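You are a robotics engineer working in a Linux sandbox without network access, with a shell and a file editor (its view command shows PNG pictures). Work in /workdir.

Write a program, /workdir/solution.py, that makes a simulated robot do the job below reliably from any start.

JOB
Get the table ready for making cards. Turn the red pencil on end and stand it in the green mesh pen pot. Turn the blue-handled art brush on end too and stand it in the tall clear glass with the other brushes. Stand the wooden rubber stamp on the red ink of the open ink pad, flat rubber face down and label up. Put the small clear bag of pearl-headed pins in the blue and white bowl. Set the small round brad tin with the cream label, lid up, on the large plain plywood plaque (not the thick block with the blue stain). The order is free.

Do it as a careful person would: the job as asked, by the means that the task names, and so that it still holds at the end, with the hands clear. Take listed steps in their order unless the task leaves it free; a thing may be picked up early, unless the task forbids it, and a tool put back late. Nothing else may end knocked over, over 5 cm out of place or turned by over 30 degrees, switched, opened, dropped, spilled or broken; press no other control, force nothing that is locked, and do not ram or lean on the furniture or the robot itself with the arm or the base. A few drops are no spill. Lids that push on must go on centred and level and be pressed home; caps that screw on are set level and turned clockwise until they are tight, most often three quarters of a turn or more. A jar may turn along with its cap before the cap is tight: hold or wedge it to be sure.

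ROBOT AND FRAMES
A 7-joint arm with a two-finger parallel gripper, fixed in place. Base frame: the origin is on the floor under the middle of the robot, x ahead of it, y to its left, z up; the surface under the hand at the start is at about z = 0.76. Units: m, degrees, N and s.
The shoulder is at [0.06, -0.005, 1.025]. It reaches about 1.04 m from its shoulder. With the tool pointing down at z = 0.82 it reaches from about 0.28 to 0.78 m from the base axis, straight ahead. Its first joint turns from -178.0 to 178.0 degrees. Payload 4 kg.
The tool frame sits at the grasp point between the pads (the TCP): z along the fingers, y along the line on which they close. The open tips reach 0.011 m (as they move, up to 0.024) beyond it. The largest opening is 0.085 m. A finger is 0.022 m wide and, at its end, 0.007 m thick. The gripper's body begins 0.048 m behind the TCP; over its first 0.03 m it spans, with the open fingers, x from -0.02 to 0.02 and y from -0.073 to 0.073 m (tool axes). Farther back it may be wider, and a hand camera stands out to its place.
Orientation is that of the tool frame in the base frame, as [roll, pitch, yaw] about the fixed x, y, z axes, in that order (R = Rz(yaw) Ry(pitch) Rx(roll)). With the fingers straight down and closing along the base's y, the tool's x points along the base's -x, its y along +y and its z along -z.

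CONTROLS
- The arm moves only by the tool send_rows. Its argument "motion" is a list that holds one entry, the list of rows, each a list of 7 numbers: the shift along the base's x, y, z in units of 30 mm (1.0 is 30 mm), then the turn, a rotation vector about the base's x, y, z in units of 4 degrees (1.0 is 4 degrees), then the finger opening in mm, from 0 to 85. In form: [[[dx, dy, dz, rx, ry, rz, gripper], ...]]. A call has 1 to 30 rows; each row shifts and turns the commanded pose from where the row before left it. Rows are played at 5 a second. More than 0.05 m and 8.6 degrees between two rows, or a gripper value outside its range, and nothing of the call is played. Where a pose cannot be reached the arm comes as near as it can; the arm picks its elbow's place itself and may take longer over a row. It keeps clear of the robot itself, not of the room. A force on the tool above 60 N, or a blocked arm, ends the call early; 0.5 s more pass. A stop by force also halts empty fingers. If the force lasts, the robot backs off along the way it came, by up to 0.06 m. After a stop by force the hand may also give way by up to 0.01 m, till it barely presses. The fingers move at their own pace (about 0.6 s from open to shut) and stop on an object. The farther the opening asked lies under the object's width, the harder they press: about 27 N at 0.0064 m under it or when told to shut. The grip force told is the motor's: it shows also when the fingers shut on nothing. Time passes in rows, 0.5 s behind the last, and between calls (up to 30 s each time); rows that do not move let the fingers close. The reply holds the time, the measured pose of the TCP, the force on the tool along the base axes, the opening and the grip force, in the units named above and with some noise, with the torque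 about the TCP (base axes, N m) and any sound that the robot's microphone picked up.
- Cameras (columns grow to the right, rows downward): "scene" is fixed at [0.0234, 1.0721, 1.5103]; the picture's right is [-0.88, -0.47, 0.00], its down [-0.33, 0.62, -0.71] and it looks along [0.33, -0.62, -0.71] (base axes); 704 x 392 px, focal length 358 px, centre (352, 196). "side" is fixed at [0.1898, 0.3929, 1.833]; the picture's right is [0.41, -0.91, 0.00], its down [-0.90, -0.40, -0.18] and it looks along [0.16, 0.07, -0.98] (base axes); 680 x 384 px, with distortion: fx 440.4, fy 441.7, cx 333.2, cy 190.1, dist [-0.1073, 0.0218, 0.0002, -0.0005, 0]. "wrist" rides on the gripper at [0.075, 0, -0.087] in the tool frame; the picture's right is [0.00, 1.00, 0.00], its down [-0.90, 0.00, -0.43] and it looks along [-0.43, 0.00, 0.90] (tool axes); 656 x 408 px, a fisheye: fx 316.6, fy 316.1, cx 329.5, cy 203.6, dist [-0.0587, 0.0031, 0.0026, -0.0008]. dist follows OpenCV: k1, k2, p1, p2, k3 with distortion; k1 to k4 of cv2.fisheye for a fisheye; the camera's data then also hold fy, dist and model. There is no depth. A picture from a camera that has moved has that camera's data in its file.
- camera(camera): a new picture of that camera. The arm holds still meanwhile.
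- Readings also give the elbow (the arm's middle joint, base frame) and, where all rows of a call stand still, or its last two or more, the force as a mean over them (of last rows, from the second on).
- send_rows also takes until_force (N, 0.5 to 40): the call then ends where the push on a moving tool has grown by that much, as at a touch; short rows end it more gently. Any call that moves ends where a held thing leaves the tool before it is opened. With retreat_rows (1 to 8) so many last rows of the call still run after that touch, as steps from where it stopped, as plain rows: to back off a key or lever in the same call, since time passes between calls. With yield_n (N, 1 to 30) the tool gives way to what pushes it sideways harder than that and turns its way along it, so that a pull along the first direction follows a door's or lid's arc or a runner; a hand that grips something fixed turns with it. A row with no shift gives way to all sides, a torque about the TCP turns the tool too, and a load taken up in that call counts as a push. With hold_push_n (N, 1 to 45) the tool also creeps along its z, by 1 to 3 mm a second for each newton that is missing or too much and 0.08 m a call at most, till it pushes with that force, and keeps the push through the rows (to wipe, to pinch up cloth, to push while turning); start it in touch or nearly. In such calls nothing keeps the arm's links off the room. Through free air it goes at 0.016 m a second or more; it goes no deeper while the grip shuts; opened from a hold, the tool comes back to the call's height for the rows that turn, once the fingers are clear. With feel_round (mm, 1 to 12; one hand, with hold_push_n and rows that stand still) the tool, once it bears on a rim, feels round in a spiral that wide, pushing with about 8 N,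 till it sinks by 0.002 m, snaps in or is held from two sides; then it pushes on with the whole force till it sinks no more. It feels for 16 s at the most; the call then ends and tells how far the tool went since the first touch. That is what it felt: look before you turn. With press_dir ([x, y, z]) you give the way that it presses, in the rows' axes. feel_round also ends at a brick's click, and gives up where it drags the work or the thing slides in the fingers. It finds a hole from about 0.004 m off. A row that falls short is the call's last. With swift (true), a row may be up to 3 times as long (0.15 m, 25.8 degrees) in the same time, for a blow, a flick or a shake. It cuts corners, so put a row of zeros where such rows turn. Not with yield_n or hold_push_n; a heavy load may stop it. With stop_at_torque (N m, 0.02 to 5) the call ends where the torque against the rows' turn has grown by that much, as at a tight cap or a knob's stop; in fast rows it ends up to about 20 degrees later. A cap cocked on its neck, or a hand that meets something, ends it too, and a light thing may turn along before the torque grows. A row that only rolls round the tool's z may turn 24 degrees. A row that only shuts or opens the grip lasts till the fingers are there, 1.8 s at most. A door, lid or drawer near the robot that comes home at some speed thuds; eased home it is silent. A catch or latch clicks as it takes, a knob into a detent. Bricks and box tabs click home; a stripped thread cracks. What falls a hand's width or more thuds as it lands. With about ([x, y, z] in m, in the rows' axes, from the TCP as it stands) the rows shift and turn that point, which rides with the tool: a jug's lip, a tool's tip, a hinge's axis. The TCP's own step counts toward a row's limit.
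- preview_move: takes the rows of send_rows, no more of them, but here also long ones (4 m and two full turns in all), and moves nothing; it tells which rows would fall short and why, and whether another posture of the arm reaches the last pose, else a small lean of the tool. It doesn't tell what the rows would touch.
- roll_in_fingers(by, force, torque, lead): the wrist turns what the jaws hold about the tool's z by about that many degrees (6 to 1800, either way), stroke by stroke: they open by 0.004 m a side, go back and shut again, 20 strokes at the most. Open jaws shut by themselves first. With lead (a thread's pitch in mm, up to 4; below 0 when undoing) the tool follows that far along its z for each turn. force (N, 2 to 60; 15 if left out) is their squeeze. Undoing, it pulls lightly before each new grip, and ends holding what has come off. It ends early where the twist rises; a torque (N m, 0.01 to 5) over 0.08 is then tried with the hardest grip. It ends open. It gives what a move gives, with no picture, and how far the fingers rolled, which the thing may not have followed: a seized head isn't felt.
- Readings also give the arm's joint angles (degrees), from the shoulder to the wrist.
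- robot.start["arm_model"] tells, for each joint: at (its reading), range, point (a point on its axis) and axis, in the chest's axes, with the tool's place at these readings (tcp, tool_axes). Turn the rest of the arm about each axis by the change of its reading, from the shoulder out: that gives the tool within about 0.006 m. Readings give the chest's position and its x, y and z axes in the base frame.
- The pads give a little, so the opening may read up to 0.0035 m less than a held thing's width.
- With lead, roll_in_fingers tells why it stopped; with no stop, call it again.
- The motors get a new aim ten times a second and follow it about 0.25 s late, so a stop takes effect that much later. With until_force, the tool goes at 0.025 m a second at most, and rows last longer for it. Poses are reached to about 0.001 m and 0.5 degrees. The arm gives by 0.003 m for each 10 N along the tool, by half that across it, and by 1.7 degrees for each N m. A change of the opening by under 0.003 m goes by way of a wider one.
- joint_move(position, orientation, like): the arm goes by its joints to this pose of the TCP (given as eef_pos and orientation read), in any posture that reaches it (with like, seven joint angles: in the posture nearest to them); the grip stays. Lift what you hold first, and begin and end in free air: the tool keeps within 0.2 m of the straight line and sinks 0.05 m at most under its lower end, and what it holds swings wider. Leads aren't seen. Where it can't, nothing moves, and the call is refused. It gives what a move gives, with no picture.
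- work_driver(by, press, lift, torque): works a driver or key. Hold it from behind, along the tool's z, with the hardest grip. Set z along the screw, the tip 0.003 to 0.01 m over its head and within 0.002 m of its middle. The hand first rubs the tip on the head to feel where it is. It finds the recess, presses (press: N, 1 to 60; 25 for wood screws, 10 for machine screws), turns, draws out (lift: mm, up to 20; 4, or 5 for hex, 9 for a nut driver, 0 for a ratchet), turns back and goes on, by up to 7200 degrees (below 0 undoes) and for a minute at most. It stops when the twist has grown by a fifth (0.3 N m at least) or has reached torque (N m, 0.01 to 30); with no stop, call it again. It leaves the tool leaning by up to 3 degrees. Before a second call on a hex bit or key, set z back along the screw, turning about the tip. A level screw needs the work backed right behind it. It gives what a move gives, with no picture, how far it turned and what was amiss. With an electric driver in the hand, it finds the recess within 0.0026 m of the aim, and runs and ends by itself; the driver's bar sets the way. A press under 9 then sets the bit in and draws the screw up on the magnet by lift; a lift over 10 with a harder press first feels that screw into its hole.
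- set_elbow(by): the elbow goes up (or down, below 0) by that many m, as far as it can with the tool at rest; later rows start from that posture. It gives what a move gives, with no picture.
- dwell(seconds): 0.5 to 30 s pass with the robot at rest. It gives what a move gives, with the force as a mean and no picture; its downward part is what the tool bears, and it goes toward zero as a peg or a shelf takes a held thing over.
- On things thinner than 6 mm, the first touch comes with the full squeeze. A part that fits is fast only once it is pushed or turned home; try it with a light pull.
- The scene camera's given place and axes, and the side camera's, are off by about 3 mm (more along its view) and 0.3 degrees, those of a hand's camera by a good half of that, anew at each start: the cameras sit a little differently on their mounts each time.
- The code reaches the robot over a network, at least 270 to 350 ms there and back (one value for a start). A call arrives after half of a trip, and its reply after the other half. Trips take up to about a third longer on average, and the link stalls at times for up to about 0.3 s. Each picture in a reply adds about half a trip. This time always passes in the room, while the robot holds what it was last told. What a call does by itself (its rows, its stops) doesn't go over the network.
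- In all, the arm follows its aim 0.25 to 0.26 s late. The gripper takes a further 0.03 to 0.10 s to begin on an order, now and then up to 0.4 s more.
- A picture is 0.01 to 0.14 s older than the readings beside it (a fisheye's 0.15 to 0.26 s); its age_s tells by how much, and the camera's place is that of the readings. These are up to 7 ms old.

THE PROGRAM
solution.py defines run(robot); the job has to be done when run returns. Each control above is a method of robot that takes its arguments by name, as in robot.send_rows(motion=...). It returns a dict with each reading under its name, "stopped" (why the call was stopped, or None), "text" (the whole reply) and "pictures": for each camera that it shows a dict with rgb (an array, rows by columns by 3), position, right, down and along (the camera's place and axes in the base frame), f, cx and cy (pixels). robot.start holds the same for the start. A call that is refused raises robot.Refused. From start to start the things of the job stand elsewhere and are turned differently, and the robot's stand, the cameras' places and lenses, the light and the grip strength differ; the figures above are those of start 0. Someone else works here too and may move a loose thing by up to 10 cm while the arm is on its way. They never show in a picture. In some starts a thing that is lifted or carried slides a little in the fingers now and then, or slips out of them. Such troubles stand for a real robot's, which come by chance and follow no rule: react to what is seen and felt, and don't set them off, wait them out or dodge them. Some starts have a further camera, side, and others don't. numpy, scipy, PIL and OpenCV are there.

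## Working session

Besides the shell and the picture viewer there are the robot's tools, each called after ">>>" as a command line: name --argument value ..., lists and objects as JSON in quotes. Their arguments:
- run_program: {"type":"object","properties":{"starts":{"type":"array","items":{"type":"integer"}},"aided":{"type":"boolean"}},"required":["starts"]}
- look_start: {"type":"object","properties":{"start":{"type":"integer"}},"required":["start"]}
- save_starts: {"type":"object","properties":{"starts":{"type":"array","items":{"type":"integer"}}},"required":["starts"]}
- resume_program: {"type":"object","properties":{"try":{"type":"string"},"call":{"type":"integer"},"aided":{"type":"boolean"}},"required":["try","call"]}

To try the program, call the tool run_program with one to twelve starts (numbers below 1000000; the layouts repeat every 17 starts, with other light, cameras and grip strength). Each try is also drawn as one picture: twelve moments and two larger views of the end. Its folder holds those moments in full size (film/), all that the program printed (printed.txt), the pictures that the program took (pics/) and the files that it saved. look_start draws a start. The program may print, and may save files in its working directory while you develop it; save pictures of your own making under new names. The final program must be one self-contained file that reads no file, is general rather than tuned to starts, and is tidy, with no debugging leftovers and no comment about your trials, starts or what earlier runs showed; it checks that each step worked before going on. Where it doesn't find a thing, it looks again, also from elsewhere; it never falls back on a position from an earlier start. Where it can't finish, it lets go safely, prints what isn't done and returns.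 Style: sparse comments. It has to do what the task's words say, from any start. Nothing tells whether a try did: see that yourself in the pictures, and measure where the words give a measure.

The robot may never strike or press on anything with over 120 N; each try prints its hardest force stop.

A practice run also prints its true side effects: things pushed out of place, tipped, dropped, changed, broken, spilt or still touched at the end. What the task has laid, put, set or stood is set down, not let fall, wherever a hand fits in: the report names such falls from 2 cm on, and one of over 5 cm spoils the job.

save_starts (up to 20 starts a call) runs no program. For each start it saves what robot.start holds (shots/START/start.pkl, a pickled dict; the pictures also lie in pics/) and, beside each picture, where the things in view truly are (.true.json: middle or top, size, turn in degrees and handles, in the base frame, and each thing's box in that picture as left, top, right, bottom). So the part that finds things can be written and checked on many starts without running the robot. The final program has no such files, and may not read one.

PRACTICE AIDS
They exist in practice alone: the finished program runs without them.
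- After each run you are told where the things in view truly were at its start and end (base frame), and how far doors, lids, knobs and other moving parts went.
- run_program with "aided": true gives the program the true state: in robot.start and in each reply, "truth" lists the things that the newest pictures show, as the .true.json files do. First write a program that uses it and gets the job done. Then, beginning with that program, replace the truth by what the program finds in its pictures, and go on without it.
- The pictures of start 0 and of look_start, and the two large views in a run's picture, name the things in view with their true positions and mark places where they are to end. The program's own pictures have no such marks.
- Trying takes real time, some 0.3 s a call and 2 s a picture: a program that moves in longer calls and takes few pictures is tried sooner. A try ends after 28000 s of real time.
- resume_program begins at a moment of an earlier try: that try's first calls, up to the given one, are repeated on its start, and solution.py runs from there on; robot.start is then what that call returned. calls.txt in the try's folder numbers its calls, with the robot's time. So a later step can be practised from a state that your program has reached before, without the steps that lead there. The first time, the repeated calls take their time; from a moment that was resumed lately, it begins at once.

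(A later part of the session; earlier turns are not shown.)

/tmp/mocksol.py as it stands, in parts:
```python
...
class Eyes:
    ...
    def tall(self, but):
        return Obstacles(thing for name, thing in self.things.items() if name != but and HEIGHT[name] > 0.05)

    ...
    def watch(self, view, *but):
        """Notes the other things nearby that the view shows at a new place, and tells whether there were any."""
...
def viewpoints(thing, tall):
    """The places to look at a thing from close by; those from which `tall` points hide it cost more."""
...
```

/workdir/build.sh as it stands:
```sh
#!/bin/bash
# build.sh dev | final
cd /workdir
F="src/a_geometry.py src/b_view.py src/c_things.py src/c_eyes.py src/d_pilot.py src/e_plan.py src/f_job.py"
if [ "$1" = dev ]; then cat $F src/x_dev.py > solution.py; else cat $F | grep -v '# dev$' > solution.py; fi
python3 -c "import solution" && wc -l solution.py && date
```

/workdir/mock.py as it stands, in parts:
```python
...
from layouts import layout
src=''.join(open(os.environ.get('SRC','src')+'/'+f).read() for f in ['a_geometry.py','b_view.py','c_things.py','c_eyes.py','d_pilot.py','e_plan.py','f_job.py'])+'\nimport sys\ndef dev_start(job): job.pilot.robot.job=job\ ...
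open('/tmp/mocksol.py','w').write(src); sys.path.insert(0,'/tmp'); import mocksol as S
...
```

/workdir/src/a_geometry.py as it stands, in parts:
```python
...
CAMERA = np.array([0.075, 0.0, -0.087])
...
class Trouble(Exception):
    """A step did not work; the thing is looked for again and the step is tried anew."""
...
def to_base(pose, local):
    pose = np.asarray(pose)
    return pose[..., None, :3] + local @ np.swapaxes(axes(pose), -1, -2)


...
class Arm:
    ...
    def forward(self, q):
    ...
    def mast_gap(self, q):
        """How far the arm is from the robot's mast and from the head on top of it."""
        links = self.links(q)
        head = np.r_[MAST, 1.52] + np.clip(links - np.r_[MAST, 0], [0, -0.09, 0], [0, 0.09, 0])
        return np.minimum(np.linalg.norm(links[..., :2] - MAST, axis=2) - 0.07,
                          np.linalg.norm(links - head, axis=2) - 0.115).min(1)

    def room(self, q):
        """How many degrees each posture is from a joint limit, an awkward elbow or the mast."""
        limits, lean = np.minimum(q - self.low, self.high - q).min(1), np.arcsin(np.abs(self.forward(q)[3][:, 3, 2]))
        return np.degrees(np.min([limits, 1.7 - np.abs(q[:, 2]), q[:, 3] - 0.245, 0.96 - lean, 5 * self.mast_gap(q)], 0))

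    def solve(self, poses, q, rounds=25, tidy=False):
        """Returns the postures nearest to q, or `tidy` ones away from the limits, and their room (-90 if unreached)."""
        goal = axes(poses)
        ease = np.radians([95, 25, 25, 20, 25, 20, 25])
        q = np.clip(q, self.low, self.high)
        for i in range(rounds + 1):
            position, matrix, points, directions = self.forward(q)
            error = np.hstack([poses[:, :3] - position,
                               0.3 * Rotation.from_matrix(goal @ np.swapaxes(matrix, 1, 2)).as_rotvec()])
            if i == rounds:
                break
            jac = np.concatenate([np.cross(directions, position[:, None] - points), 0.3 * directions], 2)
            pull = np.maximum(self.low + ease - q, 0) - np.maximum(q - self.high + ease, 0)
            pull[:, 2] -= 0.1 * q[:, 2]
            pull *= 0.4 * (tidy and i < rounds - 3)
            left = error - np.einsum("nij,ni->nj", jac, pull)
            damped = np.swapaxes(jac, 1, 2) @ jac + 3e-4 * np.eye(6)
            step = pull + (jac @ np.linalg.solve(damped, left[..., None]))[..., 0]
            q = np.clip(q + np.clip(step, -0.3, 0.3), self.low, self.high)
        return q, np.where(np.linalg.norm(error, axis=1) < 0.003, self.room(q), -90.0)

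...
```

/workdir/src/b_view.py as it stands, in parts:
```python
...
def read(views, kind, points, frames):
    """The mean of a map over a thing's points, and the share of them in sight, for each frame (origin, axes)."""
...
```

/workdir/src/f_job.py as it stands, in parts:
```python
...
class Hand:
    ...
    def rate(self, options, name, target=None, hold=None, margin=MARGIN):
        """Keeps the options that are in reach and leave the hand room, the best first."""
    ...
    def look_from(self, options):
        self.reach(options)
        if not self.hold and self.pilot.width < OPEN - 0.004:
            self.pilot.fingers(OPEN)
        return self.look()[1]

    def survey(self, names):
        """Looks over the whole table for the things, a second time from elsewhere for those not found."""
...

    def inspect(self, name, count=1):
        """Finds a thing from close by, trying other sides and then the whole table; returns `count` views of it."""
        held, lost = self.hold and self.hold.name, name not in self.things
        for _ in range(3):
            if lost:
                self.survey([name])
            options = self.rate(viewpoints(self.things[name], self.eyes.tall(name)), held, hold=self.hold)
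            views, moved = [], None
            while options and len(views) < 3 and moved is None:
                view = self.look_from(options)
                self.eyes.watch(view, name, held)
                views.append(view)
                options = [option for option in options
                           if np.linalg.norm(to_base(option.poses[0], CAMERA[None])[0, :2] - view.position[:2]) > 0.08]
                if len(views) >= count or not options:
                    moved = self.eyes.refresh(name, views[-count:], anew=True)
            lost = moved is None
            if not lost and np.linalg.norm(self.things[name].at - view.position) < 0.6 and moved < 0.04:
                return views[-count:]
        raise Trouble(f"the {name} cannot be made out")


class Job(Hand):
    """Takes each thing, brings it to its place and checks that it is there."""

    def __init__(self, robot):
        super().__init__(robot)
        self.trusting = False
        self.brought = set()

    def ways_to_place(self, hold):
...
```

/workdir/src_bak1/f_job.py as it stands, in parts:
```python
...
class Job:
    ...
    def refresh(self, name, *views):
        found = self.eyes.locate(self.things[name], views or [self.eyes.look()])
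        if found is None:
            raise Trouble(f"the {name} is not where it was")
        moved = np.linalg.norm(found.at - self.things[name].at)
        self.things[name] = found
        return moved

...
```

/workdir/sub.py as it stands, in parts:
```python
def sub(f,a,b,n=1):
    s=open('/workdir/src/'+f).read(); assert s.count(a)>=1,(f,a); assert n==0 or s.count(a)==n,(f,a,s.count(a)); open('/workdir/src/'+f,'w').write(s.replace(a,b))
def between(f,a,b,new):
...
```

```bash
cd /workdir && export OMP_NUM_THREADS=1 OPENBLAS_NUM_THREADS=1 && cat sub.py && cat > /tmp/e1.py <<'EOF'
import sys; sys.path.insert(0,'/workdir')
from sub import *
s=open('/workdir/src/f_job.py').read()
a=s.index('    def inspect(self, name, count=1):'); b=s.index('class Job(Hand):')
new='''    def views_of(self, name):
        """Views of a thing from close by, each from another side."""
        held = self.hold and self.hold.name
        options = self.rate(viewpoints(self.things[name], self.eyes.tall(name)), held, hold=self.hold)
        with suppress(NoWay):
            while options:
                view = self.look_from(options)
                self.eyes.watch(view, name, held)
                yield view
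                options = [option for option in options
                           if np.linalg.norm(to_base(option.poses[0], CAMERA[None])[0, :2] - view.position[:2]) > 0.08]

    def inspect(self, name, count=1):
        """Finds a thing from close by, trying other sides and then the whole table; returns `count` views of it."""
        lost = name not in self.things
        for _ in range(3):
            if lost:
                self.survey([name])
            source = islice(self.views_of(name), 3)
            views = list(islice(source, count))
            moved = self.eyes.refresh(name, views, anew=True) if views else None
            while moved is None and (view := next(source, None)):
                views = (views + [view])[-count:]
                moved = self.eyes.refresh(name, views, anew=True)
            lost = moved is None
            if not lost and np.linalg.norm(self.things[name].at - views[-1].position) < 0.6 and moved < 0.04:
                return views
        raise Trouble(f"the {name} cannot be made out")


'''
open('/workdir/src/f_job.py','w').write(s[:a]+new+s[b:])
sub('a_geometry.py','''        limits, lean = np.minimum(q - self.low, self.high - q).min(1), np.arcsin(np.abs(self.forward(q)[3][:, 3, 2]))
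        return np.degrees(np.min([limits, 1.7 - np.abs(q[:, 2]), q[:, 3] - 0.245, 0.96 - lean, 5 * self.mast_gap(q)], 0))
''','''        limits = np.minimum(q - self.low, self.high - q).min(1)
        lean = np.arcsin(np.abs(self.forward(q)[3][:, 3, 2]))
        elbow = np.min([1.7 - np.abs(q[:, 2]), q[:, 3] - 0.245, 0.96 - lean], 0)
        return np.degrees(np.min([limits, elbow, 5 * self.mast_gap(q)], 0))
''')
sub('a_geometry.py','''"""Returns the postures nearest to q, or `tidy` ones away from the limits, and their room (-90 if unreached)."""''','''"""The postures nearest to q, or `tidy` ones away from the limits, and their room (-90 if unreached)."""''')
EOF
python3 /tmp/e1.py && python3 --version && grep -n "class View" -A25 src/b_view.py | head -60; awk 'length>120 && !/# dev$/' src/[a-f]*.py; time python3 mock.py 0 17 2>&1 | cut -c1-330
```

```text
def sub(f,a,b,n=1):
    s=open('/workdir/src/'+f).read(); assert s.count(a)>=1,(f,a); assert n==0 or s.count(a)==n,(f,a,s.count(a)); open('/workdir/src/'+f,'w').write(s.replace(a,b))
def between(f,a,b,new):
    s=open('/workdir/src/'+f).read(); i=s.index(a); j=s.index(b,i); open('/workdir/src/'+f,'w').write(s[:i]+new+s[j:])
Python 3.13.15
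17:class View:
18-    """A picture of the hand camera: its geometry, and maps from 0 to 1 of what each pixel looks like."""
19-
20-    def __init__(self, picture, pose, width, error):
21-        self.pose = pose
22-        self.position = picture["position"] + axes(pose) @ error
23-        self.matrix = np.array([picture["right"], picture["down"], picture["along"]], np.float32)
24-        self.focal = np.array([picture["f"], picture["fy"]], np.float32)
25-        self.centre = np.array([picture["cx"], picture["cy"]], np.float32)
26-        self.bend = np.array([*picture["dist"][::-1], 1], np.float32)
27-        rgb = blur(np.asarray(picture["rgb"]), 0.6) + 4
28-        hand = hand_balls(round(min(width, OPEN), 3))
29-        hand = hand[(hand[:, 2] > -0.1) & (hand[:, 0] < 0.03)]
30-        self.lens = np.hypot(*(np.indices(rgb.shape[:2]).T - self.centre[::-1]).T) < 0.99 * self.focal[0]
31-        self.free, centres = self.lens.astype(np.float32), to_base(pose, hand[:, :3])
32-        for pixel, radius in zip(self.project(centres).astype(int), self.pixels_across(hand[:, 3] + 0.0025, centres)):
33-            cv2.circle(self.free, pixel.tolist(), int(radius), 0, -1)
34-        burnt = ramp(rgb, 238, 252)
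35-        rgb = self.restored(rgb, burnt)
36-        self.maps = self.classify(rgb / self.white(rgb), burnt)
37-
38-    def project(self, points):
39-        local = (points - self.position).astype(np.float32) @ self.matrix.T
40-        across = np.hypot(local[..., 0], local[..., 1]) + 1e-9
41-        angle = np.minimum(np.arctan2(across, local[..., 2]), 1.4)
42-        bent = angle * np.polyval(self.bend, angle ** 2)
1 t=334 calls=145 pics=68 jumps=7 mast=0.034 sw=33 low=1.17 cpu=23 placed=5 wild 0 unw 0 ['brush'] ['st1.54', 'ti0.0', 'ba2.36', 'br0.56', 'pe2.34'] [] []
0 t=310 calls=136 pics=68 jumps=1 mast=0.059 sw=40 low=1.15 cpu=24 placed=5 wild 0 unw 0 ['brush'] ['st1.29', 'ti0.17', 'ba3.55', 'br3.28', 'pe1.19'] [] []
2 t=295 calls=122 pics=64 jumps=2 mast=0.047 sw=36 low=1.16 cpu=16 placed=5 wild 0 unw 0 [] ['st0.5', 'ti0.32', 'ba1.98', 'br0.4', 'pe0.08'] [] []
3 t=343 calls=147 pics=68 jumps=7 mast=0.061 sw=46 low=1.12 cpu=22 placed=5 wild 0 unw 0 ['brush'] ['st0.61', 'ti0.0', 'ba1.97', 'br0.3', 'pe0.03'] [] []
5 t=324 calls=139 pics=68 jumps=3 mast=0.038 sw=46 low=1.13 cpu=22 placed=5 wild 0 unw 0 ['brush'] ['st1.71', 'ti0.18', 'ba2.56', 'br0.65', 'pe0.28'] [] []
4 t=363 calls=151 pics=73 jumps=7 mast=-0.022 sw=52 low=1.18 cpu=36 placed=5 wild 1 unw 1 ['brush'] ['st3.64', 'ti0.0', 'ba3.1', 'br0.46', 'pe1.81'] [] []
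6 t=317 calls=137 pics=68 jumps=1 mast=0.043 sw=37 low=1.16 cpu=20 placed=5 wild 0 unw 0 ['brush'] ['st0.73', 'ti0.0', 'ba4.9', 'br0.83', 'pe0.28'] [] []
7 t=285 calls=120 pics=64 jumps=1 mast=0.034 sw=52 low=1.13 cpu=14 placed=5 wild 0 unw 0 [] ['st0.67', 'ti0.18', 'ba2.57', 'br0.3', 'pe0.23'] [] []
8 t=331 calls=133 pics=64 jumps=11 mast=0.028 sw=26 low=1.18 cpu=20 placed=5 wild 0 unw 0 [] ['st3.29', 'ti0.0', 'ba2.74', 'br1.61', 'pe0.29'] [] []
9 t=352 calls=146 pics=68 jumps=5 mast=0.055 sw=50 low=1.12 cpu=36 placed=5 wild 0 unw 0 ['brush'] ['st3.53', 'ti0.18', 'ba2.29', 'br0.47', 'pe0.03'] [] ["DBG 23 [  0.51    0.29    0.869 -60.     38.      0.   ] [ 0.423  0.202  1.026 29.057 20.927  0.   ] [106.   5.  84. 114. -10.  45.  12.] ['']"]
10 t=389 calls=173 pics=76 jumps=4 mast=0.044 sw=46 low=1.14 cpu=38 placed=5 wild 0 unw 0 ['stamp', 'brush', 'pencil'] ['st1.78', 'ti0.0', 'ba2.85', 'br0.51', 'pe0.23'] [] []
11 t=316 calls=135 pics=68 jumps=0 mast=0.046 sw=30 low=1.18 cpu=31 placed=5 wild 0 unw 0 ['pencil'] ['st1.09', 'ti0.18', 'ba5.06', 'br0.5', 'pe0.53'] [] []
12 t=302 calls=134 pics=68 jumps=0 mast=0.049 sw=47 low=1.16 cpu=20 placed=5 wild 0 unw 0 ['brush'] ['st0.76', 'ti0.25', 'ba1.88', 'br0.75', 'pe0.03'] [] []
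13 t=321 calls=137 pics=68 jumps=1 mast=0.038 sw=43 low=1.18 cpu=18 placed=5 wild 1 unw 0 ['brush'] ['st0.91', 'ti0.0', 'ba1.99', 'br0.75', 'pe0.64'] [] []
14 t=322 calls=141 pics=68 jumps=4 mast=0.034 sw=36 low=1.17 cpu=17 placed=5 wild 0 unw 0 ['brush'] ['st1.62', 'ti0.0', 'ba2.5', 'br0.5', 'pe0.23'] [] []
16 t=323 calls=136 pics=67 jumps=1 mast=0.070 sw=37 low=1.18 cpu=22 placed=5 wild 0 unw 0 ['brush'] ['st2.9', 'ti0.0', 'ba1.98', 'br1.47', 'pe0.18'] [] []
15 t=388 calls=170 pics=76 jumps=2 mast=0.072 sw=41 low=1.16 cpu=31 placed=5 wild 0 unw 0 ['stamp', 'brush', 'pencil'] ['st0.7', 'ti0.0', 'ba1.98', 'br2.01', 'pe0.23'] [] []
real	3m26.141s
user	6m48.247s
sys	0m0.105s
```

```bash
cd /workdir && rm -rf src_bak9 && cp -r src src_bak9 && ./build.sh dev && cat src/x_dev.py
```

```text
1891 solution.py
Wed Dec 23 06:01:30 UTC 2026


import json, sys, builtins
np.set_printoptions(suppress=True, linewidth=200)
DEV = dict(log=[])
NAMES = {"rubber stamp": "stamp", "ink pad": "pad", "round brad tin": "tin", "plywood plaque": "plaque", "bag of pearl pins": "bag",
         "cereal bowl": "bowl", "art brush": "brush", "tall glass": "glass", "pencil": "pencil", "pen pot": "pot"}
def print(*a):
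    if a[0].startswith(' '):
        with open('dev.txt', 'a') as f: builtins.print(f"[{len(DEV['log']) - 1}]", *a, file=f)
    else:
        builtins.print(f"[{len(DEV['log']) - 1}]", *a)
        with open('dev.txt', 'a') as f: builtins.print(f"[{len(DEV['log']) - 1}] !!!", *a, file=f)
def dev_start(job): DEV['job'] = job
def dev_log(eyes, r):
    job = DEV['job']; h = job.hold; pic = r['pictures']['wrist']; pilot = eyes.pilot
    for t in r.get('truth', []):
        if h and NAMES.get(t['name']) == h.name and 'centre' in t:
            d = to_tool(pilot.pose, np.array(t['centre'])) - h.place(np.array([0, 0, HEIGHT[h.name] / 2]))
            if .006 < np.linalg.norm(d) < .06 and not (h.name == 'brush' and np.linalg.norm(d) > .02): print('     TRUE SLIDE', h.name, d.round(4), t['tilt'], pilot.width)
    tag = '/'.join(sys._getframe(i).f_code.co_name for i in (3, 4, 5))
    DEV['log'].append(dict(pose=pilot.pose.tolist(), width=pilot.width, time=pilot.time, truth=r.get('truth', []), tag=tag,
        hold=h and dict(name=h.name, form=h.form, at=h.at.tolist(), matrix=h.matrix.tolist()), things={n: t.spot().tolist() for n, t in eyes.things.items()},
        pic={k: np.array(v).tolist() for k, v in pic.items() if k != 'rgb'}))
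    json.dump(DEV['log'], open('views.json', 'w'))
```

>>> run_program --starts '[353,356,358,359,361,362,366,367]'

```text
start 353: the program ran to its end; ended at 658 s after 349 calls; force stops 0; side effects: none; picture: runs/031_start353/film.png
truly, at the start (base frame, m): pencil middle [0.247, 0.327, 0.764], turned -82.0 degrees; pen pot middle [0.506, 0.34, 0.809], turned 60.0 degrees; art brush middle [0.389, 0.229, 0.765], turned 89.0 degrees; tall glass middle [0.46, 0.112, 0.835], turned -7.0 degrees; rubber stamp middle [0.568, 0.175, 0.774], turned -180.0 degrees; ink pad top [0.711, 0.25, 0.774], turned -33.0 degrees; bag of pearl pins middle [0.431, 0.507, 0.783], turned 27.0 degrees; cereal bowl middle [0.335, 0.666, 0.79], turned 62.0 degrees; round brad tin middle [0.606, 0.472, 0.769], turned -138.0 degrees; plywood plaque middle [0.303, 0.478, 0.764], turned -177.0 degrees; art brush middle [0.448, 0.128, 0.884], turned 87.0 degrees
truly, at the end (base frame, m): pencil middle [0.536, 0.347, 0.849], turned -172.0 degrees; pen pot middle [0.506, 0.34, 0.809], turned 60.0 degrees; art brush middle [0.453, 0.093, 0.885], turned -122.0 degrees; tall glass middle [0.46, 0.112, 0.835], turned -7.0 degrees; rubber stamp middle [0.712, 0.25, 0.788], turned -33.0 degrees; ink pad top [0.711, 0.251, 0.774], turned -33.0 degrees; bag of pearl pins middle [0.334, 0.668, 0.804], turned -25.0 degrees; cereal bowl middle [0.335, 0.666, 0.79], turned 62.0 degrees; round brad tin middle [0.304, 0.476, 0.778], turned -116.0 degrees; plywood plaque middle [0.303, 0.478, 0.764], turned -177.0 degrees; ink pad middle [0.73, 0.281, 0.768], turned -33.0 degrees; art brush middle [0.476, 0.126, 0.886], turned 42.0 degrees; art brush middle [0.481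, 0.116, 0.886], turned 11.0 degrees; art brush middle [0.448, 0.128, 0.884], turned 87.0 degrees; mount board gift tag middle [0.78, 0.12, 0.761], turned -62.0 degrees; leather offcut middle [0.701, 0.029, 0.761], turned -70.0 degrees
truly, parts that move: right chest handle turns from -50 (shut) to 78 (open) degrees: 70 at the start, 70 to 70 on the way, 70 at the end; charm organiser right clip turns from 0 (shut) to 100 (open) degrees: -0 at the start, -0 to -0 on the way, -0 at the end
[23] bag: things have been moved
[43] brush: a move was stopped (stopped in row 7: the held thing left the tool; the commanded pose is now the measured one)
[50] brush: a move was stopped (the held thing left the tool; the commanded pose is now the measured one)
[95] All five things are in their places.

start 356: the program ran to its end; ended at 537 s after 264 calls; force stops 0; side effects: none; picture: runs/031_start356/film.png
truly, at the start (base frame, m): pencil middle [0.301, 0.162, 0.764], turned -99.0 degrees; pen pot middle [0.542, 0.138, 0.809], turned -8.0 degrees; art brush middle [0.34, -0.028, 0.765], turned -169.0 degrees; tall glass middle [0.571, -0.084, 0.835], turned 127.0 degrees; rubber stamp middle [0.562, 0.018, 0.774], turned -49.0 degrees; ink pad top [0.807, 0.076, 0.774], turned 20.0 degrees; bag of pearl pins middle [0.455, 0.268, 0.783], turned -48.0 degrees; cereal bowl middle [0.458, 0.699, 0.79], turned -38.0 degrees; round brad tin middle [0.656, 0.272, 0.769], turned -138.0 degrees; plywood plaque middle [0.331, 0.499, 0.764], turned -9.0 degrees; art brush middle [0.554, -0.072, 0.886], turned 145.0 degrees; art brush middle [0.549, -0.083, 0.886], turned 176.0 degrees; art brush middle [0.567, -0.104, 0.884], turned -139.0 degrees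; brad tin lid middle [0.656, 0.272, 0.777], turned -138.0 degrees
truly, at the end (base frame, m): pencil middle [0.574, 0.132, 0.849], turned 178.0 degrees; pen pot middle [0.542, 0.138, 0.809], turned -8.0 degrees; art brush middle [0.59, -0.075, 0.885], turned 19.0 degrees; tall glass middle [0.571, -0.084, 0.835], turned 127.0 degrees; rubber stamp middle [0.806, 0.078, 0.788], turned 21.0 degrees; ink pad top [0.807, 0.076, 0.774], turned 20.0 degrees; bag of pearl pins middle [0.459, 0.699, 0.804], turned -32.0 degrees; cereal bowl middle [0.458, 0.699, 0.79], turned -38.0 degrees; round brad tin middle [0.331, 0.499, 0.778], turned -101.0 degrees; plywood plaque middle [0.331, 0.499, 0.764], turned -9.0 degrees; ink pad middle [0.795, 0.109, 0.768], turned 20.0 degrees; yarn pompom middle [0.854, 0.272, 0.917], turned -91.0 degrees; art brush middle [0.554, -0.072, 0.886], turned 145.0 degrees; right chest handle middle [0.905, 0.25, 0.895], turned to 70.0 degrees (shut -50.0, open 78.0); art brush middle [0.549, -0.083, 0.886], turned 176.0 degrees; art brush middle [0.567, -0.104, 0.884], turned -139.0 degrees
truly, parts that move: charm organiser right clip turns from 0 (shut) to 100 (open) degrees: -0 at the start, -0 to -0 on the way, -0 at the end; charm organiser left clip turns from 0 (shut) to 100 (open) degrees: -0 at the start, -0 to -0 on the way, -0 at the end; right chest handle turns from -50 (shut) to 78 (open) degrees: 70 at the start, 70 to 70 on the way, 70 at the end; right chest buckle turns from 170 (shut) to 0 (open) degrees: 22 at the start, 22 to 22 on the way, 22 at the end
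[67] All five things are in their places.

start 358: the program ran to its end; ended at 627 s after 334 calls; force stops 0; side effects: none; picture: runs/031_start358/film.png
truly, at the start (base frame, m): pencil middle [0.249, 0.319, 0.764], turned 161.0 degrees; pen pot middle [0.463, 0.382, 0.809], turned 179.0 degrees; art brush middle [0.394, 0.182, 0.765], turned 85.0 degrees; tall glass middle [0.53, 0.155, 0.835], turned -138.0 degrees; rubber stamp middle [0.635, 0.406, 0.774], turned 28.0 degrees; ink pad top [0.762, 0.323, 0.774], turned -58.0 degrees; bag of pearl pins middle [0.494, 0.523, 0.783], turned 30.0 degrees; cereal bowl middle [0.406, 0.78, 0.79], turned -169.0 degrees; round brad tin middle [0.606, 0.522, 0.769], turned -138.0 degrees; plywood plaque middle [0.213, 0.427, 0.764], turned 86.0 degrees; art brush middle [0.519, 0.137, 0.886], turned -120.0 degrees; art brush middle [0.531, 0.133, 0.886], turned -89.0 degrees; art brush middle [0.55, 0.153, 0.884], turned -44.0 degrees; cream mount board middle [0.5, 0.05, 0.761], turned -81.0 degrees; grey mount board middle [0.595, 0.05, 0.761], turned -97.0 degrees
truly, at the end (base frame, m): pencil middle [0.487, 0.401, 0.85], turned 31.0 degrees; pen pot middle [0.463, 0.382, 0.809], turned 179.0 degrees; art brush middle [0.52, 0.173, 0.886], turned 112.0 degrees; tall glass middle [0.53, 0.155, 0.835], turned -138.0 degrees; rubber stamp middle [0.764, 0.324, 0.788], turned 122.0 degrees; ink pad top [0.762, 0.323, 0.774], turned -58.0 degrees; bag of pearl pins middle [0.407, 0.782, 0.804], turned -24.0 degrees; cereal bowl middle [0.406, 0.78, 0.79], turned -169.0 degrees; round brad tin middle [0.213, 0.427, 0.778], turned -111.0 degrees; plywood plaque middle [0.213,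 0.427, 0.764], turned 86.0 degrees; ink pad middle [0.793, 0.342, 0.768], turned -58.0 degrees; art brush middle [0.55, 0.153, 0.884], turned -44.0 degrees; yarn pompom middle [0.804, 0.522, 0.917], turned -91.0 degrees; mount board gift tag middle [0.78, 0.17, 0.761], turned -62.0 degrees; art brush middle [0.531, 0.133, 0.886], turned -89.0 degrees; right chest handle middle [0.855, 0.5, 0.895], turned to 70.0 degrees (shut -50.0, open 78.0)
truly, parts that move: right chest handle turns from -50 (shut) to 78 (open) degrees: 70 at the start, 70 to 70 on the way, 70 at the end; right chest buckle turns from 170 (shut) to 0 (open) degrees: 22 at the start, 22 to 22 on the way, 22 at the end; charm organiser right clip turns from 0 (shut) to 100 (open) degrees: -0 at the start, -0 to -0 on the way, -0 at the end; press lever turns from 0 (shut) to 95 (open) degrees: -0 at the start, -0 to -0 on the way, -0 at the end
[8] stamp: the stamp is not seen where it was
[45] DBG refused it found no way there; nothing moved
[45] DBG refused it found no way there; nothing moved
[45] DBG refused it found no way there; nothing moved
[45] DBG refused it found no way there; nothing moved
[45] DBG refused it found no way there; nothing moved
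[45] DBG refused it found no way there; nothing moved
[45] DBG refused it found no way there; nothing moved
[45] DBG refused it found no way there; nothing moved
[45] DBG refused it found no way there; nothing moved
[45] DBG refused it found no way there; nothing moved
[45] DBG refused it found no way there; nothing moved
[45] DBG refused it found no way there; nothing moved
[45] brush: a move was stopped (stopped in row 10: the held thing left the tool; the commanded pose is now the measured one)
[79] All five things are in their places.

start 359: the program ran to its end; ended at 443 s after 226 calls; force stops 0; side effects: none; picture: runs/031_start359/film.png
truly, at the start (base frame, m): pencil middle [0.294, 0.394, 0.764], turned -28.0 degrees; pen pot middle [0.448, 0.391, 0.809], turned -117.0 degrees; art brush middle [0.303, 0.161, 0.765], turned -80.0 degrees; tall glass middle [0.537, 0.112, 0.835], turned 9.0 degrees; rubber stamp middle [0.441, 0.209, 0.774], turned 2.0 degrees; ink pad top [0.613, 0.294, 0.774], turned -135.0 degrees; bag of pearl pins middle [0.463, 0.573, 0.783], turned -80.0 degrees; cereal bowl middle [0.381, 0.771, 0.79], turned 63.0 degrees; round brad tin middle [0.606, 0.472, 0.769], turned -138.0 degrees; plywood plaque middle [0.369, 0.538, 0.764], turned -94.0 degrees; art brush middle [0.521, 0.124, 0.884], turned 103.0 degrees; art brush middle [0.548, 0.13, 0.886], turned 58.0 degrees; art brush middle [0.556, 0.121, 0.886], turned 27.0 degrees; cream mount board middle [0.5, 0.0, 0.761], turned -81.0 degrees; ink pad middle [0.639, 0.269, 0.768], turned -135.0 degrees; grey mount board middle [0.595, 0.0, 0.761], turned -97.0 degrees
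truly, at the end (base frame, m): pencil middle [0.474, 0.408, 0.849], turned -151.0 degrees; pen pot middle [0.448, 0.391, 0.809], turned -117.0 degrees; art brush middle [0.527, 0.093, 0.886], turned -108.0 degrees; tall glass middle [0.537, 0.112, 0.835], turned 9.0 degrees; rubber stamp middle [0.613, 0.296, 0.788], turned 45.0 degrees; ink pad top [0.613, 0.294, 0.774], turned -135.0 degrees; bag of pearl pins middle [0.38, 0.771, 0.804], turned -25.0 degrees; cereal bowl middle [0.381, 0.771, 0.79], turned 63.0 degrees; round brad tin middle [0.369, 0.538, 0.778], turned -118.0 degrees; plywood plaque middle [0.369, 0.538, 0.764], turned -94.0 degrees; art brush middle [0.548, 0.13, 0.886], turned 58.0 degrees; art brush middle [0.556, 0.121, 0.886], turned 27.0 degrees; art brush middle [0.521, 0.124, 0.884], turned 103.0 degrees; ink pad middle [0.639, 0.269, 0.768], turned -135.0 degrees; single brad card middle [0.703, 0.468, 0.762], turned -81.0 degrees; yarn pompom middle [0.804, 0.472, 0.917], turned -91.0 degrees
truly, parts that move: charm organiser right clip turns from 0 (shut) to 100 (open) degrees: -0 at the start, -0 to -0 on the way, -0 at the end; charm organiser left clip turns from 0 (shut) to 100 (open) degrees: -0 at the start, -0 to -0 on the way, -0 at the end
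[63] All five things are in their places.

start 361: the program ran to its end; ended at 738 s after 412 calls; force stops 0; side effects: none; picture: runs/031_start361/film.png
truly, at the start (base frame, m): pencil middle [0.394, 0.301, 0.764], turned 78.0 degrees; pen pot middle [0.49, 0.306, 0.809], turned -93.0 degrees; art brush middle [0.318, 0.285, 0.765], turned 84.0 degrees; tall glass middle [0.516, 0.131, 0.835], turned -82.0 degrees; rubber stamp middle [0.47, 0.22, 0.774], turned -90.0 degrees; ink pad top [0.676, 0.279, 0.774], turned 93.0 degrees; bag of pearl pins middle [0.485, 0.437, 0.783], turned 115.0 degrees; cereal bowl middle [0.386, 0.697, 0.79], turned 166.0 degrees; round brad tin middle [0.606, 0.472, 0.769], turned -138.0 degrees; plywood plaque middle [0.236, 0.52, 0.764], turned -79.0 degrees
truly, at the end (base frame, m): pencil middle [0.514, 0.325, 0.849], turned -134.0 degrees; pen pot middle [0.49, 0.306, 0.809], turned -93.0 degrees; art brush middle [0.497, 0.138, 0.885], turned 164.0 degrees; tall glass middle [0.516, 0.131, 0.835], turned -82.0 degrees; rubber stamp middle [0.677, 0.278, 0.788], turned 93.0 degrees; ink pad top [0.676, 0.278, 0.774], turned 93.0 degrees; bag of pearl pins middle [0.387, 0.7, 0.804], turned -25.0 degrees; cereal bowl middle [0.386, 0.697, 0.79], turned 166.0 degrees; round brad tin middle [0.236, 0.519, 0.778], turned -107.0 degrees; plywood plaque middle [0.236, 0.52, 0.764], turned -79.0 degrees; art brush middle [0.529, 0.146, 0.884], turned 13.0 degrees; art brush middle [0.534, 0.119, 0.886], turned -33.0 degrees; art brush middle [0.525, 0.112, 0.886], turned -64.0 degrees; ink pad middle [0.64, 0.276, 0.768], turned 93.0 degrees; yarn pompom middle [0.804, 0.472, 0.917], turned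 -91.0 degrees; mount board gift tag middle [0.78, 0.12, 0.761], turned -62.0 degrees
truly, parts that move: charm organiser right clip turns from 0 (shut) to 100 (open) degrees: -0 at the start, -0 to -0 on the way, -0 at the end; right chest handle turns from -50 (shut) to 78 (open) degrees: 70 at the start, 70 to 70 on the way, 70 at the end; right chest buckle turns from 170 (shut) to 0 (open) degrees: 22 at the start, 22 to 22 on the way, 22 at the end; right lid strap turns from 0 (shut) to -100 (open) degrees: 88 at the start, 88 to 88 on the way, 88 at the end
[29] bag: a move was stopped (stopped in row 11: the held thing left the tool; the commanded pose is now the measured one)
[66] DBG refused it found no way there; nothing moved
[66] DBG refused it found no way there; nothing moved
[66] DBG refused it found no way there; nothing moved
[66] DBG refused it found no way there; nothing moved
[66] DBG refused it found no way there; nothing moved
[66] DBG refused it found no way there; nothing moved
[66] DBG refused it found no way there; nothing moved
[66] DBG refused it found no way there; nothing moved
[66] DBG refused it found no way there; nothing moved
[66] DBG refused it found no way there; nothing moved
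[66] DBG refused it found no way there; nothing moved
[66] DBG refused it found no way there; nothing moved
[66] DBG refused it found no way there; nothing moved
[66] DBG refused it found no way there; nothing moved
[66] DBG refused it found no way there; nothing moved
[66] DBG refused it found no way there; nothing moved
[66] DBG refused it found no way there; nothing moved
[66] DBG refused it found no way there; nothing moved
[66] DBG refused it found no way there; nothing moved
[66] DBG refused it found no way there; nothing moved
[66] DBG refused it found no way there; nothing moved
[66] DBG refused it found no way there; nothing moved
[66] DBG refused it found no way there; nothing moved
[66] DBG refused it found no way there; nothing moved
[66] DBG refused it found no way there; nothing moved
[84] All five things are in their places.

start 362: the program ran to its end; ended at 526 s after 268 calls; force stops 0; side effects: none; picture: runs/031_start362/film.png
truly, at the start (base frame, m): pencil middle [0.241, 0.18, 0.764], turned 57.0 degrees; pen pot middle [0.443, 0.402, 0.809], turned 40.0 degrees; art brush middle [0.354, 0.451, 0.765], turned 98.0 degrees; tall glass middle [0.607, 0.176, 0.835], turned -158.0 degrees; rubber stamp middle [0.498, 0.211, 0.774], turned -78.0 degrees; ink pad top [0.632, 0.314, 0.774], turned -82.0 degrees; bag of pearl pins middle [0.491, 0.559, 0.783], turned -78.0 degrees; cereal bowl middle [0.248, 0.882, 0.79], turned -175.0 degrees; round brad tin middle [0.606, 0.522, 0.769], turned -138.0 degrees; plywood plaque middle [0.271, 0.705, 0.764], turned 124.0 degrees
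truly, at the end (base frame, m): pencil middle [0.459, 0.428, 0.85], turned 61.0 degrees; pen pot middle [0.443, 0.402, 0.809], turned 40.0 degrees; art brush middle [0.607, 0.197, 0.886], turned 95.0 degrees; tall glass middle [0.607, 0.176, 0.835], turned -158.0 degrees; rubber stamp middle [0.633, 0.314, 0.788], turned -81.0 degrees; ink pad top [0.632, 0.314, 0.774], turned -81.0 degrees; bag of pearl pins middle [0.248, 0.885, 0.804], turned -14.0 degrees; cereal bowl middle [0.248, 0.882, 0.79], turned -175.0 degrees; round brad tin middle [0.272, 0.703, 0.778], turned -93.0 degrees; plywood plaque middle [0.271, 0.705, 0.764], turned 124.0 degrees; art brush middle [0.591, 0.163, 0.886], turned -140.0 degrees; art brush middle [0.6, 0.155, 0.886], turned -109.0 degrees; art brush middle [0.625, 0.167, 0.884], turned -64.0 degrees; ink pad middle [0.668, 0.319, 0.768], turned -81.0 degrees; cream mount board middle [0.5, 0.05, 0.761], turned -81.0 degrees; grey mount board middle [0.595, 0.05, 0.761], turned -97.0 degrees
truly, parts that move: charm organiser right clip turns from 0 (shut) to 100 (open) degrees: -0 at the start, -0 to -0 on the way, -0 at the end; charm organiser left clip turns from 0 (shut) to 100 (open) degrees: -0 at the start, -0 to -0 on the way, -0 at the end
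[12] stamp: things have been moved
[72] All five things are in their places.

start 366: the program ran to its end; ended at 519 s after 247 calls; force stops 0; side effects: none; picture: runs/031_start366/film.png
truly, at the start (base frame, m): pencil middle [0.285, 0.442, 0.764], turned 152.0 degrees; pen pot middle [0.579, 0.441, 0.809], turned 169.0 degrees; art brush middle [0.458, 0.313, 0.765], turned 83.0 degrees; tall glass middle [0.725, 0.232, 0.835], turned -129.0 degrees; rubber stamp middle [0.527, 0.26, 0.774], turned -150.0 degrees; ink pad top [0.831, 0.347, 0.774], turned 91.0 degrees; bag of pearl pins middle [0.459, 0.629, 0.783], turned 33.0 degrees; cereal bowl middle [0.339, 0.78, 0.79], turned -17.0 degrees; round brad tin middle [0.656, 0.572, 0.769], turned -138.0 degrees; plywood plaque middle [0.3, 0.594, 0.764], turned 36.0 degrees; art brush middle [0.717, 0.212, 0.886], turned -111.0 degrees; art brush middle [0.729, 0.211, 0.886], turned -80.0 degrees; art brush middle [0.745, 0.233, 0.884], turned -35.0 degrees
truly, at the end (base frame, m): pencil middle [0.603, 0.461, 0.85], turned -132.0 degrees; pen pot middle [0.579, 0.441, 0.809], turned 169.0 degrees; art brush middle [0.714, 0.249, 0.885], turned 115.0 degrees; tall glass middle [0.725, 0.232, 0.835], turned -129.0 degrees; rubber stamp middle [0.832, 0.348, 0.788], turned 79.0 degrees; ink pad top [0.832, 0.348, 0.774], turned 91.0 degrees; bag of pearl pins middle [0.339, 0.781, 0.804], turned -20.0 degrees; cereal bowl middle [0.339, 0.78, 0.79], turned -17.0 degrees; round brad tin middle [0.3, 0.593, 0.778], turned -114.0 degrees; plywood plaque middle [0.3, 0.594, 0.764], turned 36.0 degrees; art brush middle [0.745, 0.233, 0.884], turned -35.0 degrees; art brush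 middle [0.729, 0.211, 0.886], turned -80.0 degrees; art brush middle [0.717, 0.212, 0.886], turned -111.0 degrees; ink pad middle [0.796, 0.347, 0.768], turned 91.0 degrees; yarn pompom middle [0.854, 0.572, 0.917], turned -91.0 degrees; right chest handle middle [0.905, 0.55, 0.895], turned to 70.0 degrees (shut -50.0, open 78.0)
truly, parts that move: right chest handle turns from -50 (shut) to 78 (open) degrees: 70 at the start, 70 to 70 on the way, 70 at the end; charm organiser right clip turns from 0 (shut) to 100 (open) degrees: -0 at the start, -0 to -0 on the way, -0 at the end
[67] All five things are in their places.

start 367: the program ran to its end; ended at 607 s after 302 calls; force stops 0; side effects: none; picture: runs/031_start367/film.png
truly, at the start (base frame, m): pencil middle [0.218, 0.503, 0.764], turned -97.0 degrees; pen pot middle [0.536, 0.444, 0.809], turned 103.0 degrees; art brush middle [0.328, 0.384, 0.765], turned 72.0 degrees; tall glass middle [0.656, 0.259, 0.835], turned -127.0 degrees; rubber stamp middle [0.523, 0.34, 0.774], turned -76.0 degrees; ink pad top [0.673, 0.426, 0.774], turned -87.0 degrees; bag of pearl pins middle [0.43, 0.464, 0.783], turned -58.0 degrees; cereal bowl middle [0.3, 0.799, 0.79], turned 94.0 degrees; round brad tin middle [0.606, 0.572, 0.769], turned -138.0 degrees; plywood plaque middle [0.379, 0.639, 0.764], turned 9.0 degrees
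truly, at the end (base frame, m): pencil middle [0.557, 0.468, 0.85], turned 45.0 degrees; pen pot middle [0.536, 0.444, 0.809], turned 103.0 degrees; art brush middle [0.647, 0.277, 0.885], turned 120.0 degrees; tall glass middle [0.656, 0.259, 0.835], turned -127.0 degrees; rubber stamp middle [0.673, 0.425, 0.788], turned -81.0 degrees; ink pad top [0.673, 0.426, 0.774], turned -87.0 degrees; bag of pearl pins middle [0.3, 0.799, 0.804], turned -22.0 degrees; cereal bowl middle [0.3, 0.799, 0.79], turned 94.0 degrees; round brad tin middle [0.378, 0.639, 0.778], turned -121.0 degrees; plywood plaque middle [0.379, 0.639, 0.764], turned 9.0 degrees; art brush middle [0.676, 0.261, 0.884], turned -33.0 degrees; art brush middle [0.649, 0.239, 0.886], turned -109.0 degrees; ink pad middle [0.709, 0.428, 0.768], turned -87.0 degrees; art brush middle [0.661, 0.238, 0.886], turned -78.0 degrees; yarn pompom middle [0.804, 0.572, 0.917], turned -91.0 degrees; single brad card middle [0.703, 0.568, 0.762], turned -81.0 degrees
truly, parts that move: charm organiser right clip turns from 0 (shut) to 100 (open) degrees: -0 at the start, -0 to -0 on the way, -0 at the end
[36] brush: the brush is not seen where it was
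[78] All five things are in their places.
```

```bash
cd /workdir && for s in 353 356 358 359 361 362 366 367; do echo "== $s"; grep -n "ROOM\|wild\|tight\|unwind\|ease\|!!!\|swing" runs/031_start$s/dev.txt | cut -c1-150 | uniq -f1 -c | awk '{$2="";print}' | head -50; done 2>&1 | cut -c1-140 | head -190
```

```text
== 353
1  tight 12.0
1  tight 8.0
1  tight 10.0
1  wild -90.0
1  swing 1
1  !!! bag: things have been moved
1  tight 11.0
1  !!! brush: a move was stopped (stopped in row 7: the held thing left the tool; the commanded pose is now the measured one)
1  tight 11.0
1  tight 9.0
1  swing 1
1  !!! brush: a move was stopped (the held thing left the tool; the commanded pose is now the measured one)
1  tight 7.0
1  tight 12.0
1  tight 11.0
1  tight 9.0
1  tight 12.0
1  tight 7.0
1  !!! All five things are in their places.
== 356
1  tight 9.0
2  swing 2
2  swing 1
1  swing 2
1  tight 3.0
1  ROOM -4.0 0.132 [-100.6, 47.8, -101.5, 98.2, 23.1, 60.2, 38.3]
1  unwind [-101. 48. -102. 98. 23. 60. 38.]
1  ROOM -4.0 0.132 [-100.7, 47.8, -101.6, 98.2, 23.1, 60.2, 38.3]
1  swing 2
1  tight 7.0
1  tight 11.0
2  tight 9.0
1  tight 11.0
1  !!! All five things are in their places.
== 358
1  !!! stamp: the stamp is not seen where it was
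1  tight 10.0
1  tight 8.0
1  swing 2
1  swing 1
1  !!! DBG refused it found no way there; nothing moved
1  swing 1
1  !!! DBG refused it found no way there; nothing moved
1  swing 1
1  !!! DBG refused it found no way there; nothing moved
1  swing 1
1  !!! DBG refused it found no way there; nothing moved
1  swing 1
1  !!! DBG refused it found no way there; nothing moved
1  swing 1
1  !!! DBG refused it found no way there; nothing moved
1  swing 1
1  !!! DBG refused it found no way there; nothing moved
1  swing 1
1  !!! DBG refused it found no way there; nothing moved
1  swing 1
1  !!! DBG refused it found no way there; nothing moved
1  swing 1
1  !!! DBG refused it found no way there; nothing moved
1  swing 1
1  !!! DBG refused it found no way there; nothing moved
1  swing 1
1  !!! DBG refused it found no way there; nothing moved
1  wild -90.0
1  !!! brush: a move was stopped (stopped in row 10: the held thing left the tool; the commanded pose is now the measured one)
1  swing 2
1  tight 2.0
1  tight 8.0
2  tight 7.0
1  tight 6.0
3  tight 9.0
1  !!! All five things are in their places.
== 359
1  swing 2
1  tight 3.0
1  tight 9.0
1  tight 7.0
1  tight 2.0
1  tight 9.0
1  !!! All five things are in their places.
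== 361
1  tight 9.0
1  tight 8.0
1  tight 10.0
1  tight 8.0
2  tight 10.0
1  tight 5.0
1  tight 10.0
1  tight 9.0
1  !!! bag: a move was stopped (stopped in row 11: the held thing left the tool; the commanded pose is now the measured one)
1  tight 11.0
1  swing 2
1  tight 4.0
1  swing 2
1  swing 1
1  !!! DBG refused it found no way there; nothing moved
1  swing 1
1  !!! DBG refused it found no way there; nothing moved
1  swing 1
1  !!! DBG refused it found no way there; nothing moved
1  swing 1
1  !!! DBG refused it found no way there; nothing moved
1  swing 1
1  !!! DBG refused it found no way there; nothing moved
1  swing 1
1  !!! DBG refused it found no way there; nothing moved
1  swing 1
1  !!! DBG refused it found no way there; nothing moved
1  swing 1
1  !!! DBG refused it found no way there; nothing moved
1  swing 1
1  !!! DBG refused it found no way there; nothing moved
1  swing 1
1  !!! DBG refused it found no way there; nothing moved
1  swing 1
1  !!! DBG refused it found no way there; nothing moved
1  swing 2
1  !!! DBG refused it found no way there; nothing moved
1  swing 1
1  !!! DBG refused it found no way there; nothing moved
1  swing 1
1  !!! DBG refused it found no way there; nothing moved
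1  swing 1
1  !!! DBG refused it found no way there; nothing moved
1  swing 1
1  !!! DBG refused it found no way there; nothing moved
1  swing 2
1  !!! DBG refused it found no way there; nothing moved
1  swing 2
1  !!! DBG refused it found no way there; nothing moved
1  swing 1
== 362
1  tight 11.0
1  tight 7.0
1  tight 10.0
1  !!! stamp: things have been moved
1  tight 3.0
1  tight 2.0
3  tight 3.0
1  tight 7.0
1  tight 6.0
2  tight 9.0
1  swing 2
1  tight 4.0
1  tight 5.0
2  tight 6.0
1  swing 1
1  tight 10.0
1  tight 9.0
1  tight 8.0
1  !!! All five things are in their places.
== 366
2  tight 11.0
1  tight 2.0
1  tight 9.0
1  tight 7.0
1  !!! All five things are in their places.
== 367
1  tight 8.0
1  tight 9.0
1  tight 11.0
1  ROOM -8.0 0.141 [29.4, 72.5, 32.2, 5.6, -46.0, 97.7, 69.6]
1  tight 3.0
1  tight 9.0
1  !!! brush: the brush is not seen where it was
1  swing 2
1  swing 1
1  tight 9.0
1  swing 2
1  !!! All five things are in their places.
```

```bash
cd /workdir && grep -n "joint_move" runs/031_start358/calls.txt | cut -c1-260 | head -20; sed -n 1,3p runs/031_start358/calls.txt | cut -c1-300; grep -n -B12 -A3 "refused" runs/031_start358/dev.txt | cut -c1-170 | head -40; grep -n -B8 "refused" runs/031_start361/dev.txt | cut -c1-170 | head -14; grep -A14 "refused" runs/031_start361/dev.txt | tail -16 | cut -c1-170
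```

```text
163:163 328.1 s joint_move
164:164 332.5 s joint_move
213:213 401.8 s joint_move
214:214 406.5 s joint_move
1 0.5 s preview_move
2 4.7 s send_rows
3 5.1 s camera
72-[41]      width brush 0.009 [-0.5  0.4  0.1] tilt -0.4
73-[41]      feel: stopped in row 6: the force on the tool changed by as much as was asked; the commanded pose now lies on the row's line, as far along as the tool got [0
74-[41]      landed brush 3.432492925670161e-06
75-[42]      refresh brush ([0.396, 0.121, 0.76, 145.92], 1.0, 1.0, 2.54, 3.5)
76-[42]    grip brush [  0.328   0.168   0.784 325.92   55.      0.   ] 0.76 320.2
77-[42]      swing 2
78-[43]      refresh brush ([0.399, 0.121, 0.76, 145.185], 1.0, 1.0, 2.78, 2.4)
79-[44]      refresh brush ([0.399, 0.121, 0.76, 145.324], 1.0, 1.0, 2.8, 0.3)
80-[44]      feel: stopped in row 7: the force on the tool changed by as much as was asked; the commanded pose now lies on the row's line, as far along as the tool got [0
81-[45]      refresh brush ([0.399, 0.121, 0.76, 145.477], 1.0, 1.0, 2.32, 0.3)
82-[45]      width brush 0.0068 [0.  0.4 0.5] tilt 54.9
83-[45]      swing 1
84:[45] !!! DBG refused it found no way there; nothing moved
85-[45]      swing 1
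86:[45] !!! DBG refused it found no way there; nothing moved
87-[45]      swing 1
88:[45] !!! DBG refused it found no way there; nothing moved
89-[45]      swing 1
90:[45] !!! DBG refused it found no way there; nothing moved
91-[45]      swing 1
92:[45] !!! DBG refused it found no way there; nothing moved
93-[45]      swing 1
94:[45] !!! DBG refused it found no way there; nothing moved
95-[45]      swing 1
96:[45] !!! DBG refused it found no way there; nothing moved
97-[45]      swing 1
98:[45] !!! DBG refused it found no way there; nothing moved
99-[45]      swing 1
100:[45] !!! DBG refused it found no way there; nothing moved
101-[45]      swing 1
102:[45] !!! DBG refused it found no way there; nothing moved
103-[45]      swing 1
104:[45] !!! DBG refused it found no way there; nothing moved
105-[45]      swing 1
106:[45] !!! DBG refused it found no way there; nothing moved
107-[45]      wild -90.0
108-[45] !!! brush: a move was stopped (stopped in row 10: the held thing left the tool; the commanded pose is now the measured one)
109-[47]      swing 2
120-[63]    grip pencil [ 0.382  0.239  0.786 78.2   48.     0.   ] 1.74 524.0
121-[63]      swing 2
122-[64]      refresh pencil ([0.395, 0.303, 0.76, 78.333], 1.0, 1.0, 2.74, 1.3)
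123-[65]      refresh pencil ([0.394, 0.303, 0.76, 78.333], 1.0, 1.0, 2.65, 0.4)
124-[65]      feel: stopped in row 9: the force on the tool changed by as much as was asked; the commanded pose now lies on the row's line, as far along as the tool got [
125-[66]      refresh pencil ([0.395, 0.303, 0.76, 78.4], 1.0, 1.0, 2.55, 0.4)
126-[66]      width pencil 0.0078 [-0.6  0.1  0.7] tilt 47.9
127-[66]      swing 1
128:[66] !!! DBG refused it found no way there; nothing moved
129-[66]      swing 1
130:[66] !!! DBG refused it found no way there; nothing moved
131-[66]      swing 1
132:[66] !!! DBG refused it found no way there; nothing moved
133-[66]      swing 1
[66]      swing 2
[66] !!! DBG refused it found no way there; nothing moved
[66]      tight 9.0
[66]    way [   0.502    0.317    0.916 -136.603  -36.389    0.3  ] 0.12 [ 91.  -2.  64. 124. 149. -18.  42.]
[67]      pencil slide -0.002 0.0 3.62 3.29
[67]      refresh pot ([0.49, 0.304, 0.76, 0.0], 1.0, 0.89, 1.06, 2.4)
[68]      pencil slide -0.002 0.0 3.69 3.35
[68]      refresh pot ([0.49, 0.303, 0.76, 0.0], 1.0, 0.48, 1.5, 1.0)
[69]      pencil slide -0.002 -0.5 3.64 3.16
[69]      refresh pot ([0.49, 0.304, 0.76, 0.0], 1.0, 0.56, 1.5, 0.8)
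[70]      refresh pot ([0.49, 0.304, 0.76, 0.0], 1.0, 0.91, 0.94, 0.3)
[70]      feel: stopped in row 9: the force on the tool changed by as much as was asked; the commanded pose now lies on the row's line, as far along as the tool got [ 0.0
[70]      landed pencil -0.0018451402974906106
[71]      refresh pot ([0.491, 0.305, 0.76, 0.0], 1.0, 0.89, 0.94, 0.8)
[71]      tight 5.0
[72]      swing 2
```

```bash
cd /workdir && for r in 018 022 023 024 026 027 031; do echo -n "$r: "; for f in runs/${r}_start*/dev.txt; do echo -n "$(grep -c refused $f)/$(grep -c swing $f) "; done; echo; done; grep -n "" runs/031_start358/calls.txt | sed -n 160,200p | tr '\n' ';' | cut -c1-1500; echo; grep -n "" runs/031_start361/calls.txt | grep -n joint_move
```

```text
018: / 
022: / 
023: 0/2 0/0 0/0 0/0 0/0 0/0 0/0 0/2 
024: 0/1 0/0 0/1 0/1 0/1 0/1 0/4 0/1 
026: 0/0 4/5 0/0 
027: 0/1 0/1 0/1 0/4 0/2 0/1 0/1 0/0 1/1 0/0 0/0 0/0 
031: 0/2 0/6 12/14 0/1 25/28 0/2 0/0 0/3 
160:160 320.6 s camera;161:161 322.3 s preview_move;162:162 323.8 s send_rows;163:163 328.1 s joint_move;164:164 332.5 s joint_move;165:165 334.5 s send_rows;166:166 334.9 s camera;167:167 336.6 s send_rows;168:168 339.6 s send_rows;169:169 340.0 s camera;170:170 342.5 s send_rows;171:171 344.8 s send_rows;172:172 345.9 s send_rows;173:173 346.3 s camera;174:174 349.6 s send_rows;175:175 351.0 s send_rows;176:176 352.5 s send_rows;177:177 353.7 s preview_move;178:178 356.0 s send_rows;179:179 356.9 s preview_move;180:180 358.8 s send_rows;181:181 359.5 s preview_move;182:182 361.1 s send_rows;183:183 361.9 s preview_move;184:184 363.5 s send_rows;185:185 364.2 s preview_move;186:186 365.4 s send_rows;187:187 366.1 s preview_move;188:188 367.8 s send_rows;189:189 368.9 s preview_move;190:190 370.0 s send_rows;191:191 370.8 s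 preview_move;192:192 371.9 s send_rows;193:193 372.6 s preview_move;194:194 373.6 s send_rows;195:195 374.3 s preview_move;196:196 375.8 s send_rows;197:197 376.8 s preview_move;198:198 377.8 s send_rows;199:199 378.4 s preview_move;200:200 379.9 s send_rows;

163:163:163 354.4 s joint_move
164:164:164 359.1 s joint_move
250:250:250 532.1 s joint_move
251:251:251 535.8 s joint_move
328:328:328 628.3 s joint_move
350:350:350 676.2 s joint_move
351:351:351 681.0 s joint_movegrep: runs/018_start*/dev.txt: No such file or directory
grep: runs/018_start*/dev.txt: No such file or directory
grep: runs/022_start*/dev.txt: No such file or directory
grep: runs/022_start*/dev.txt: No such file or directory
```

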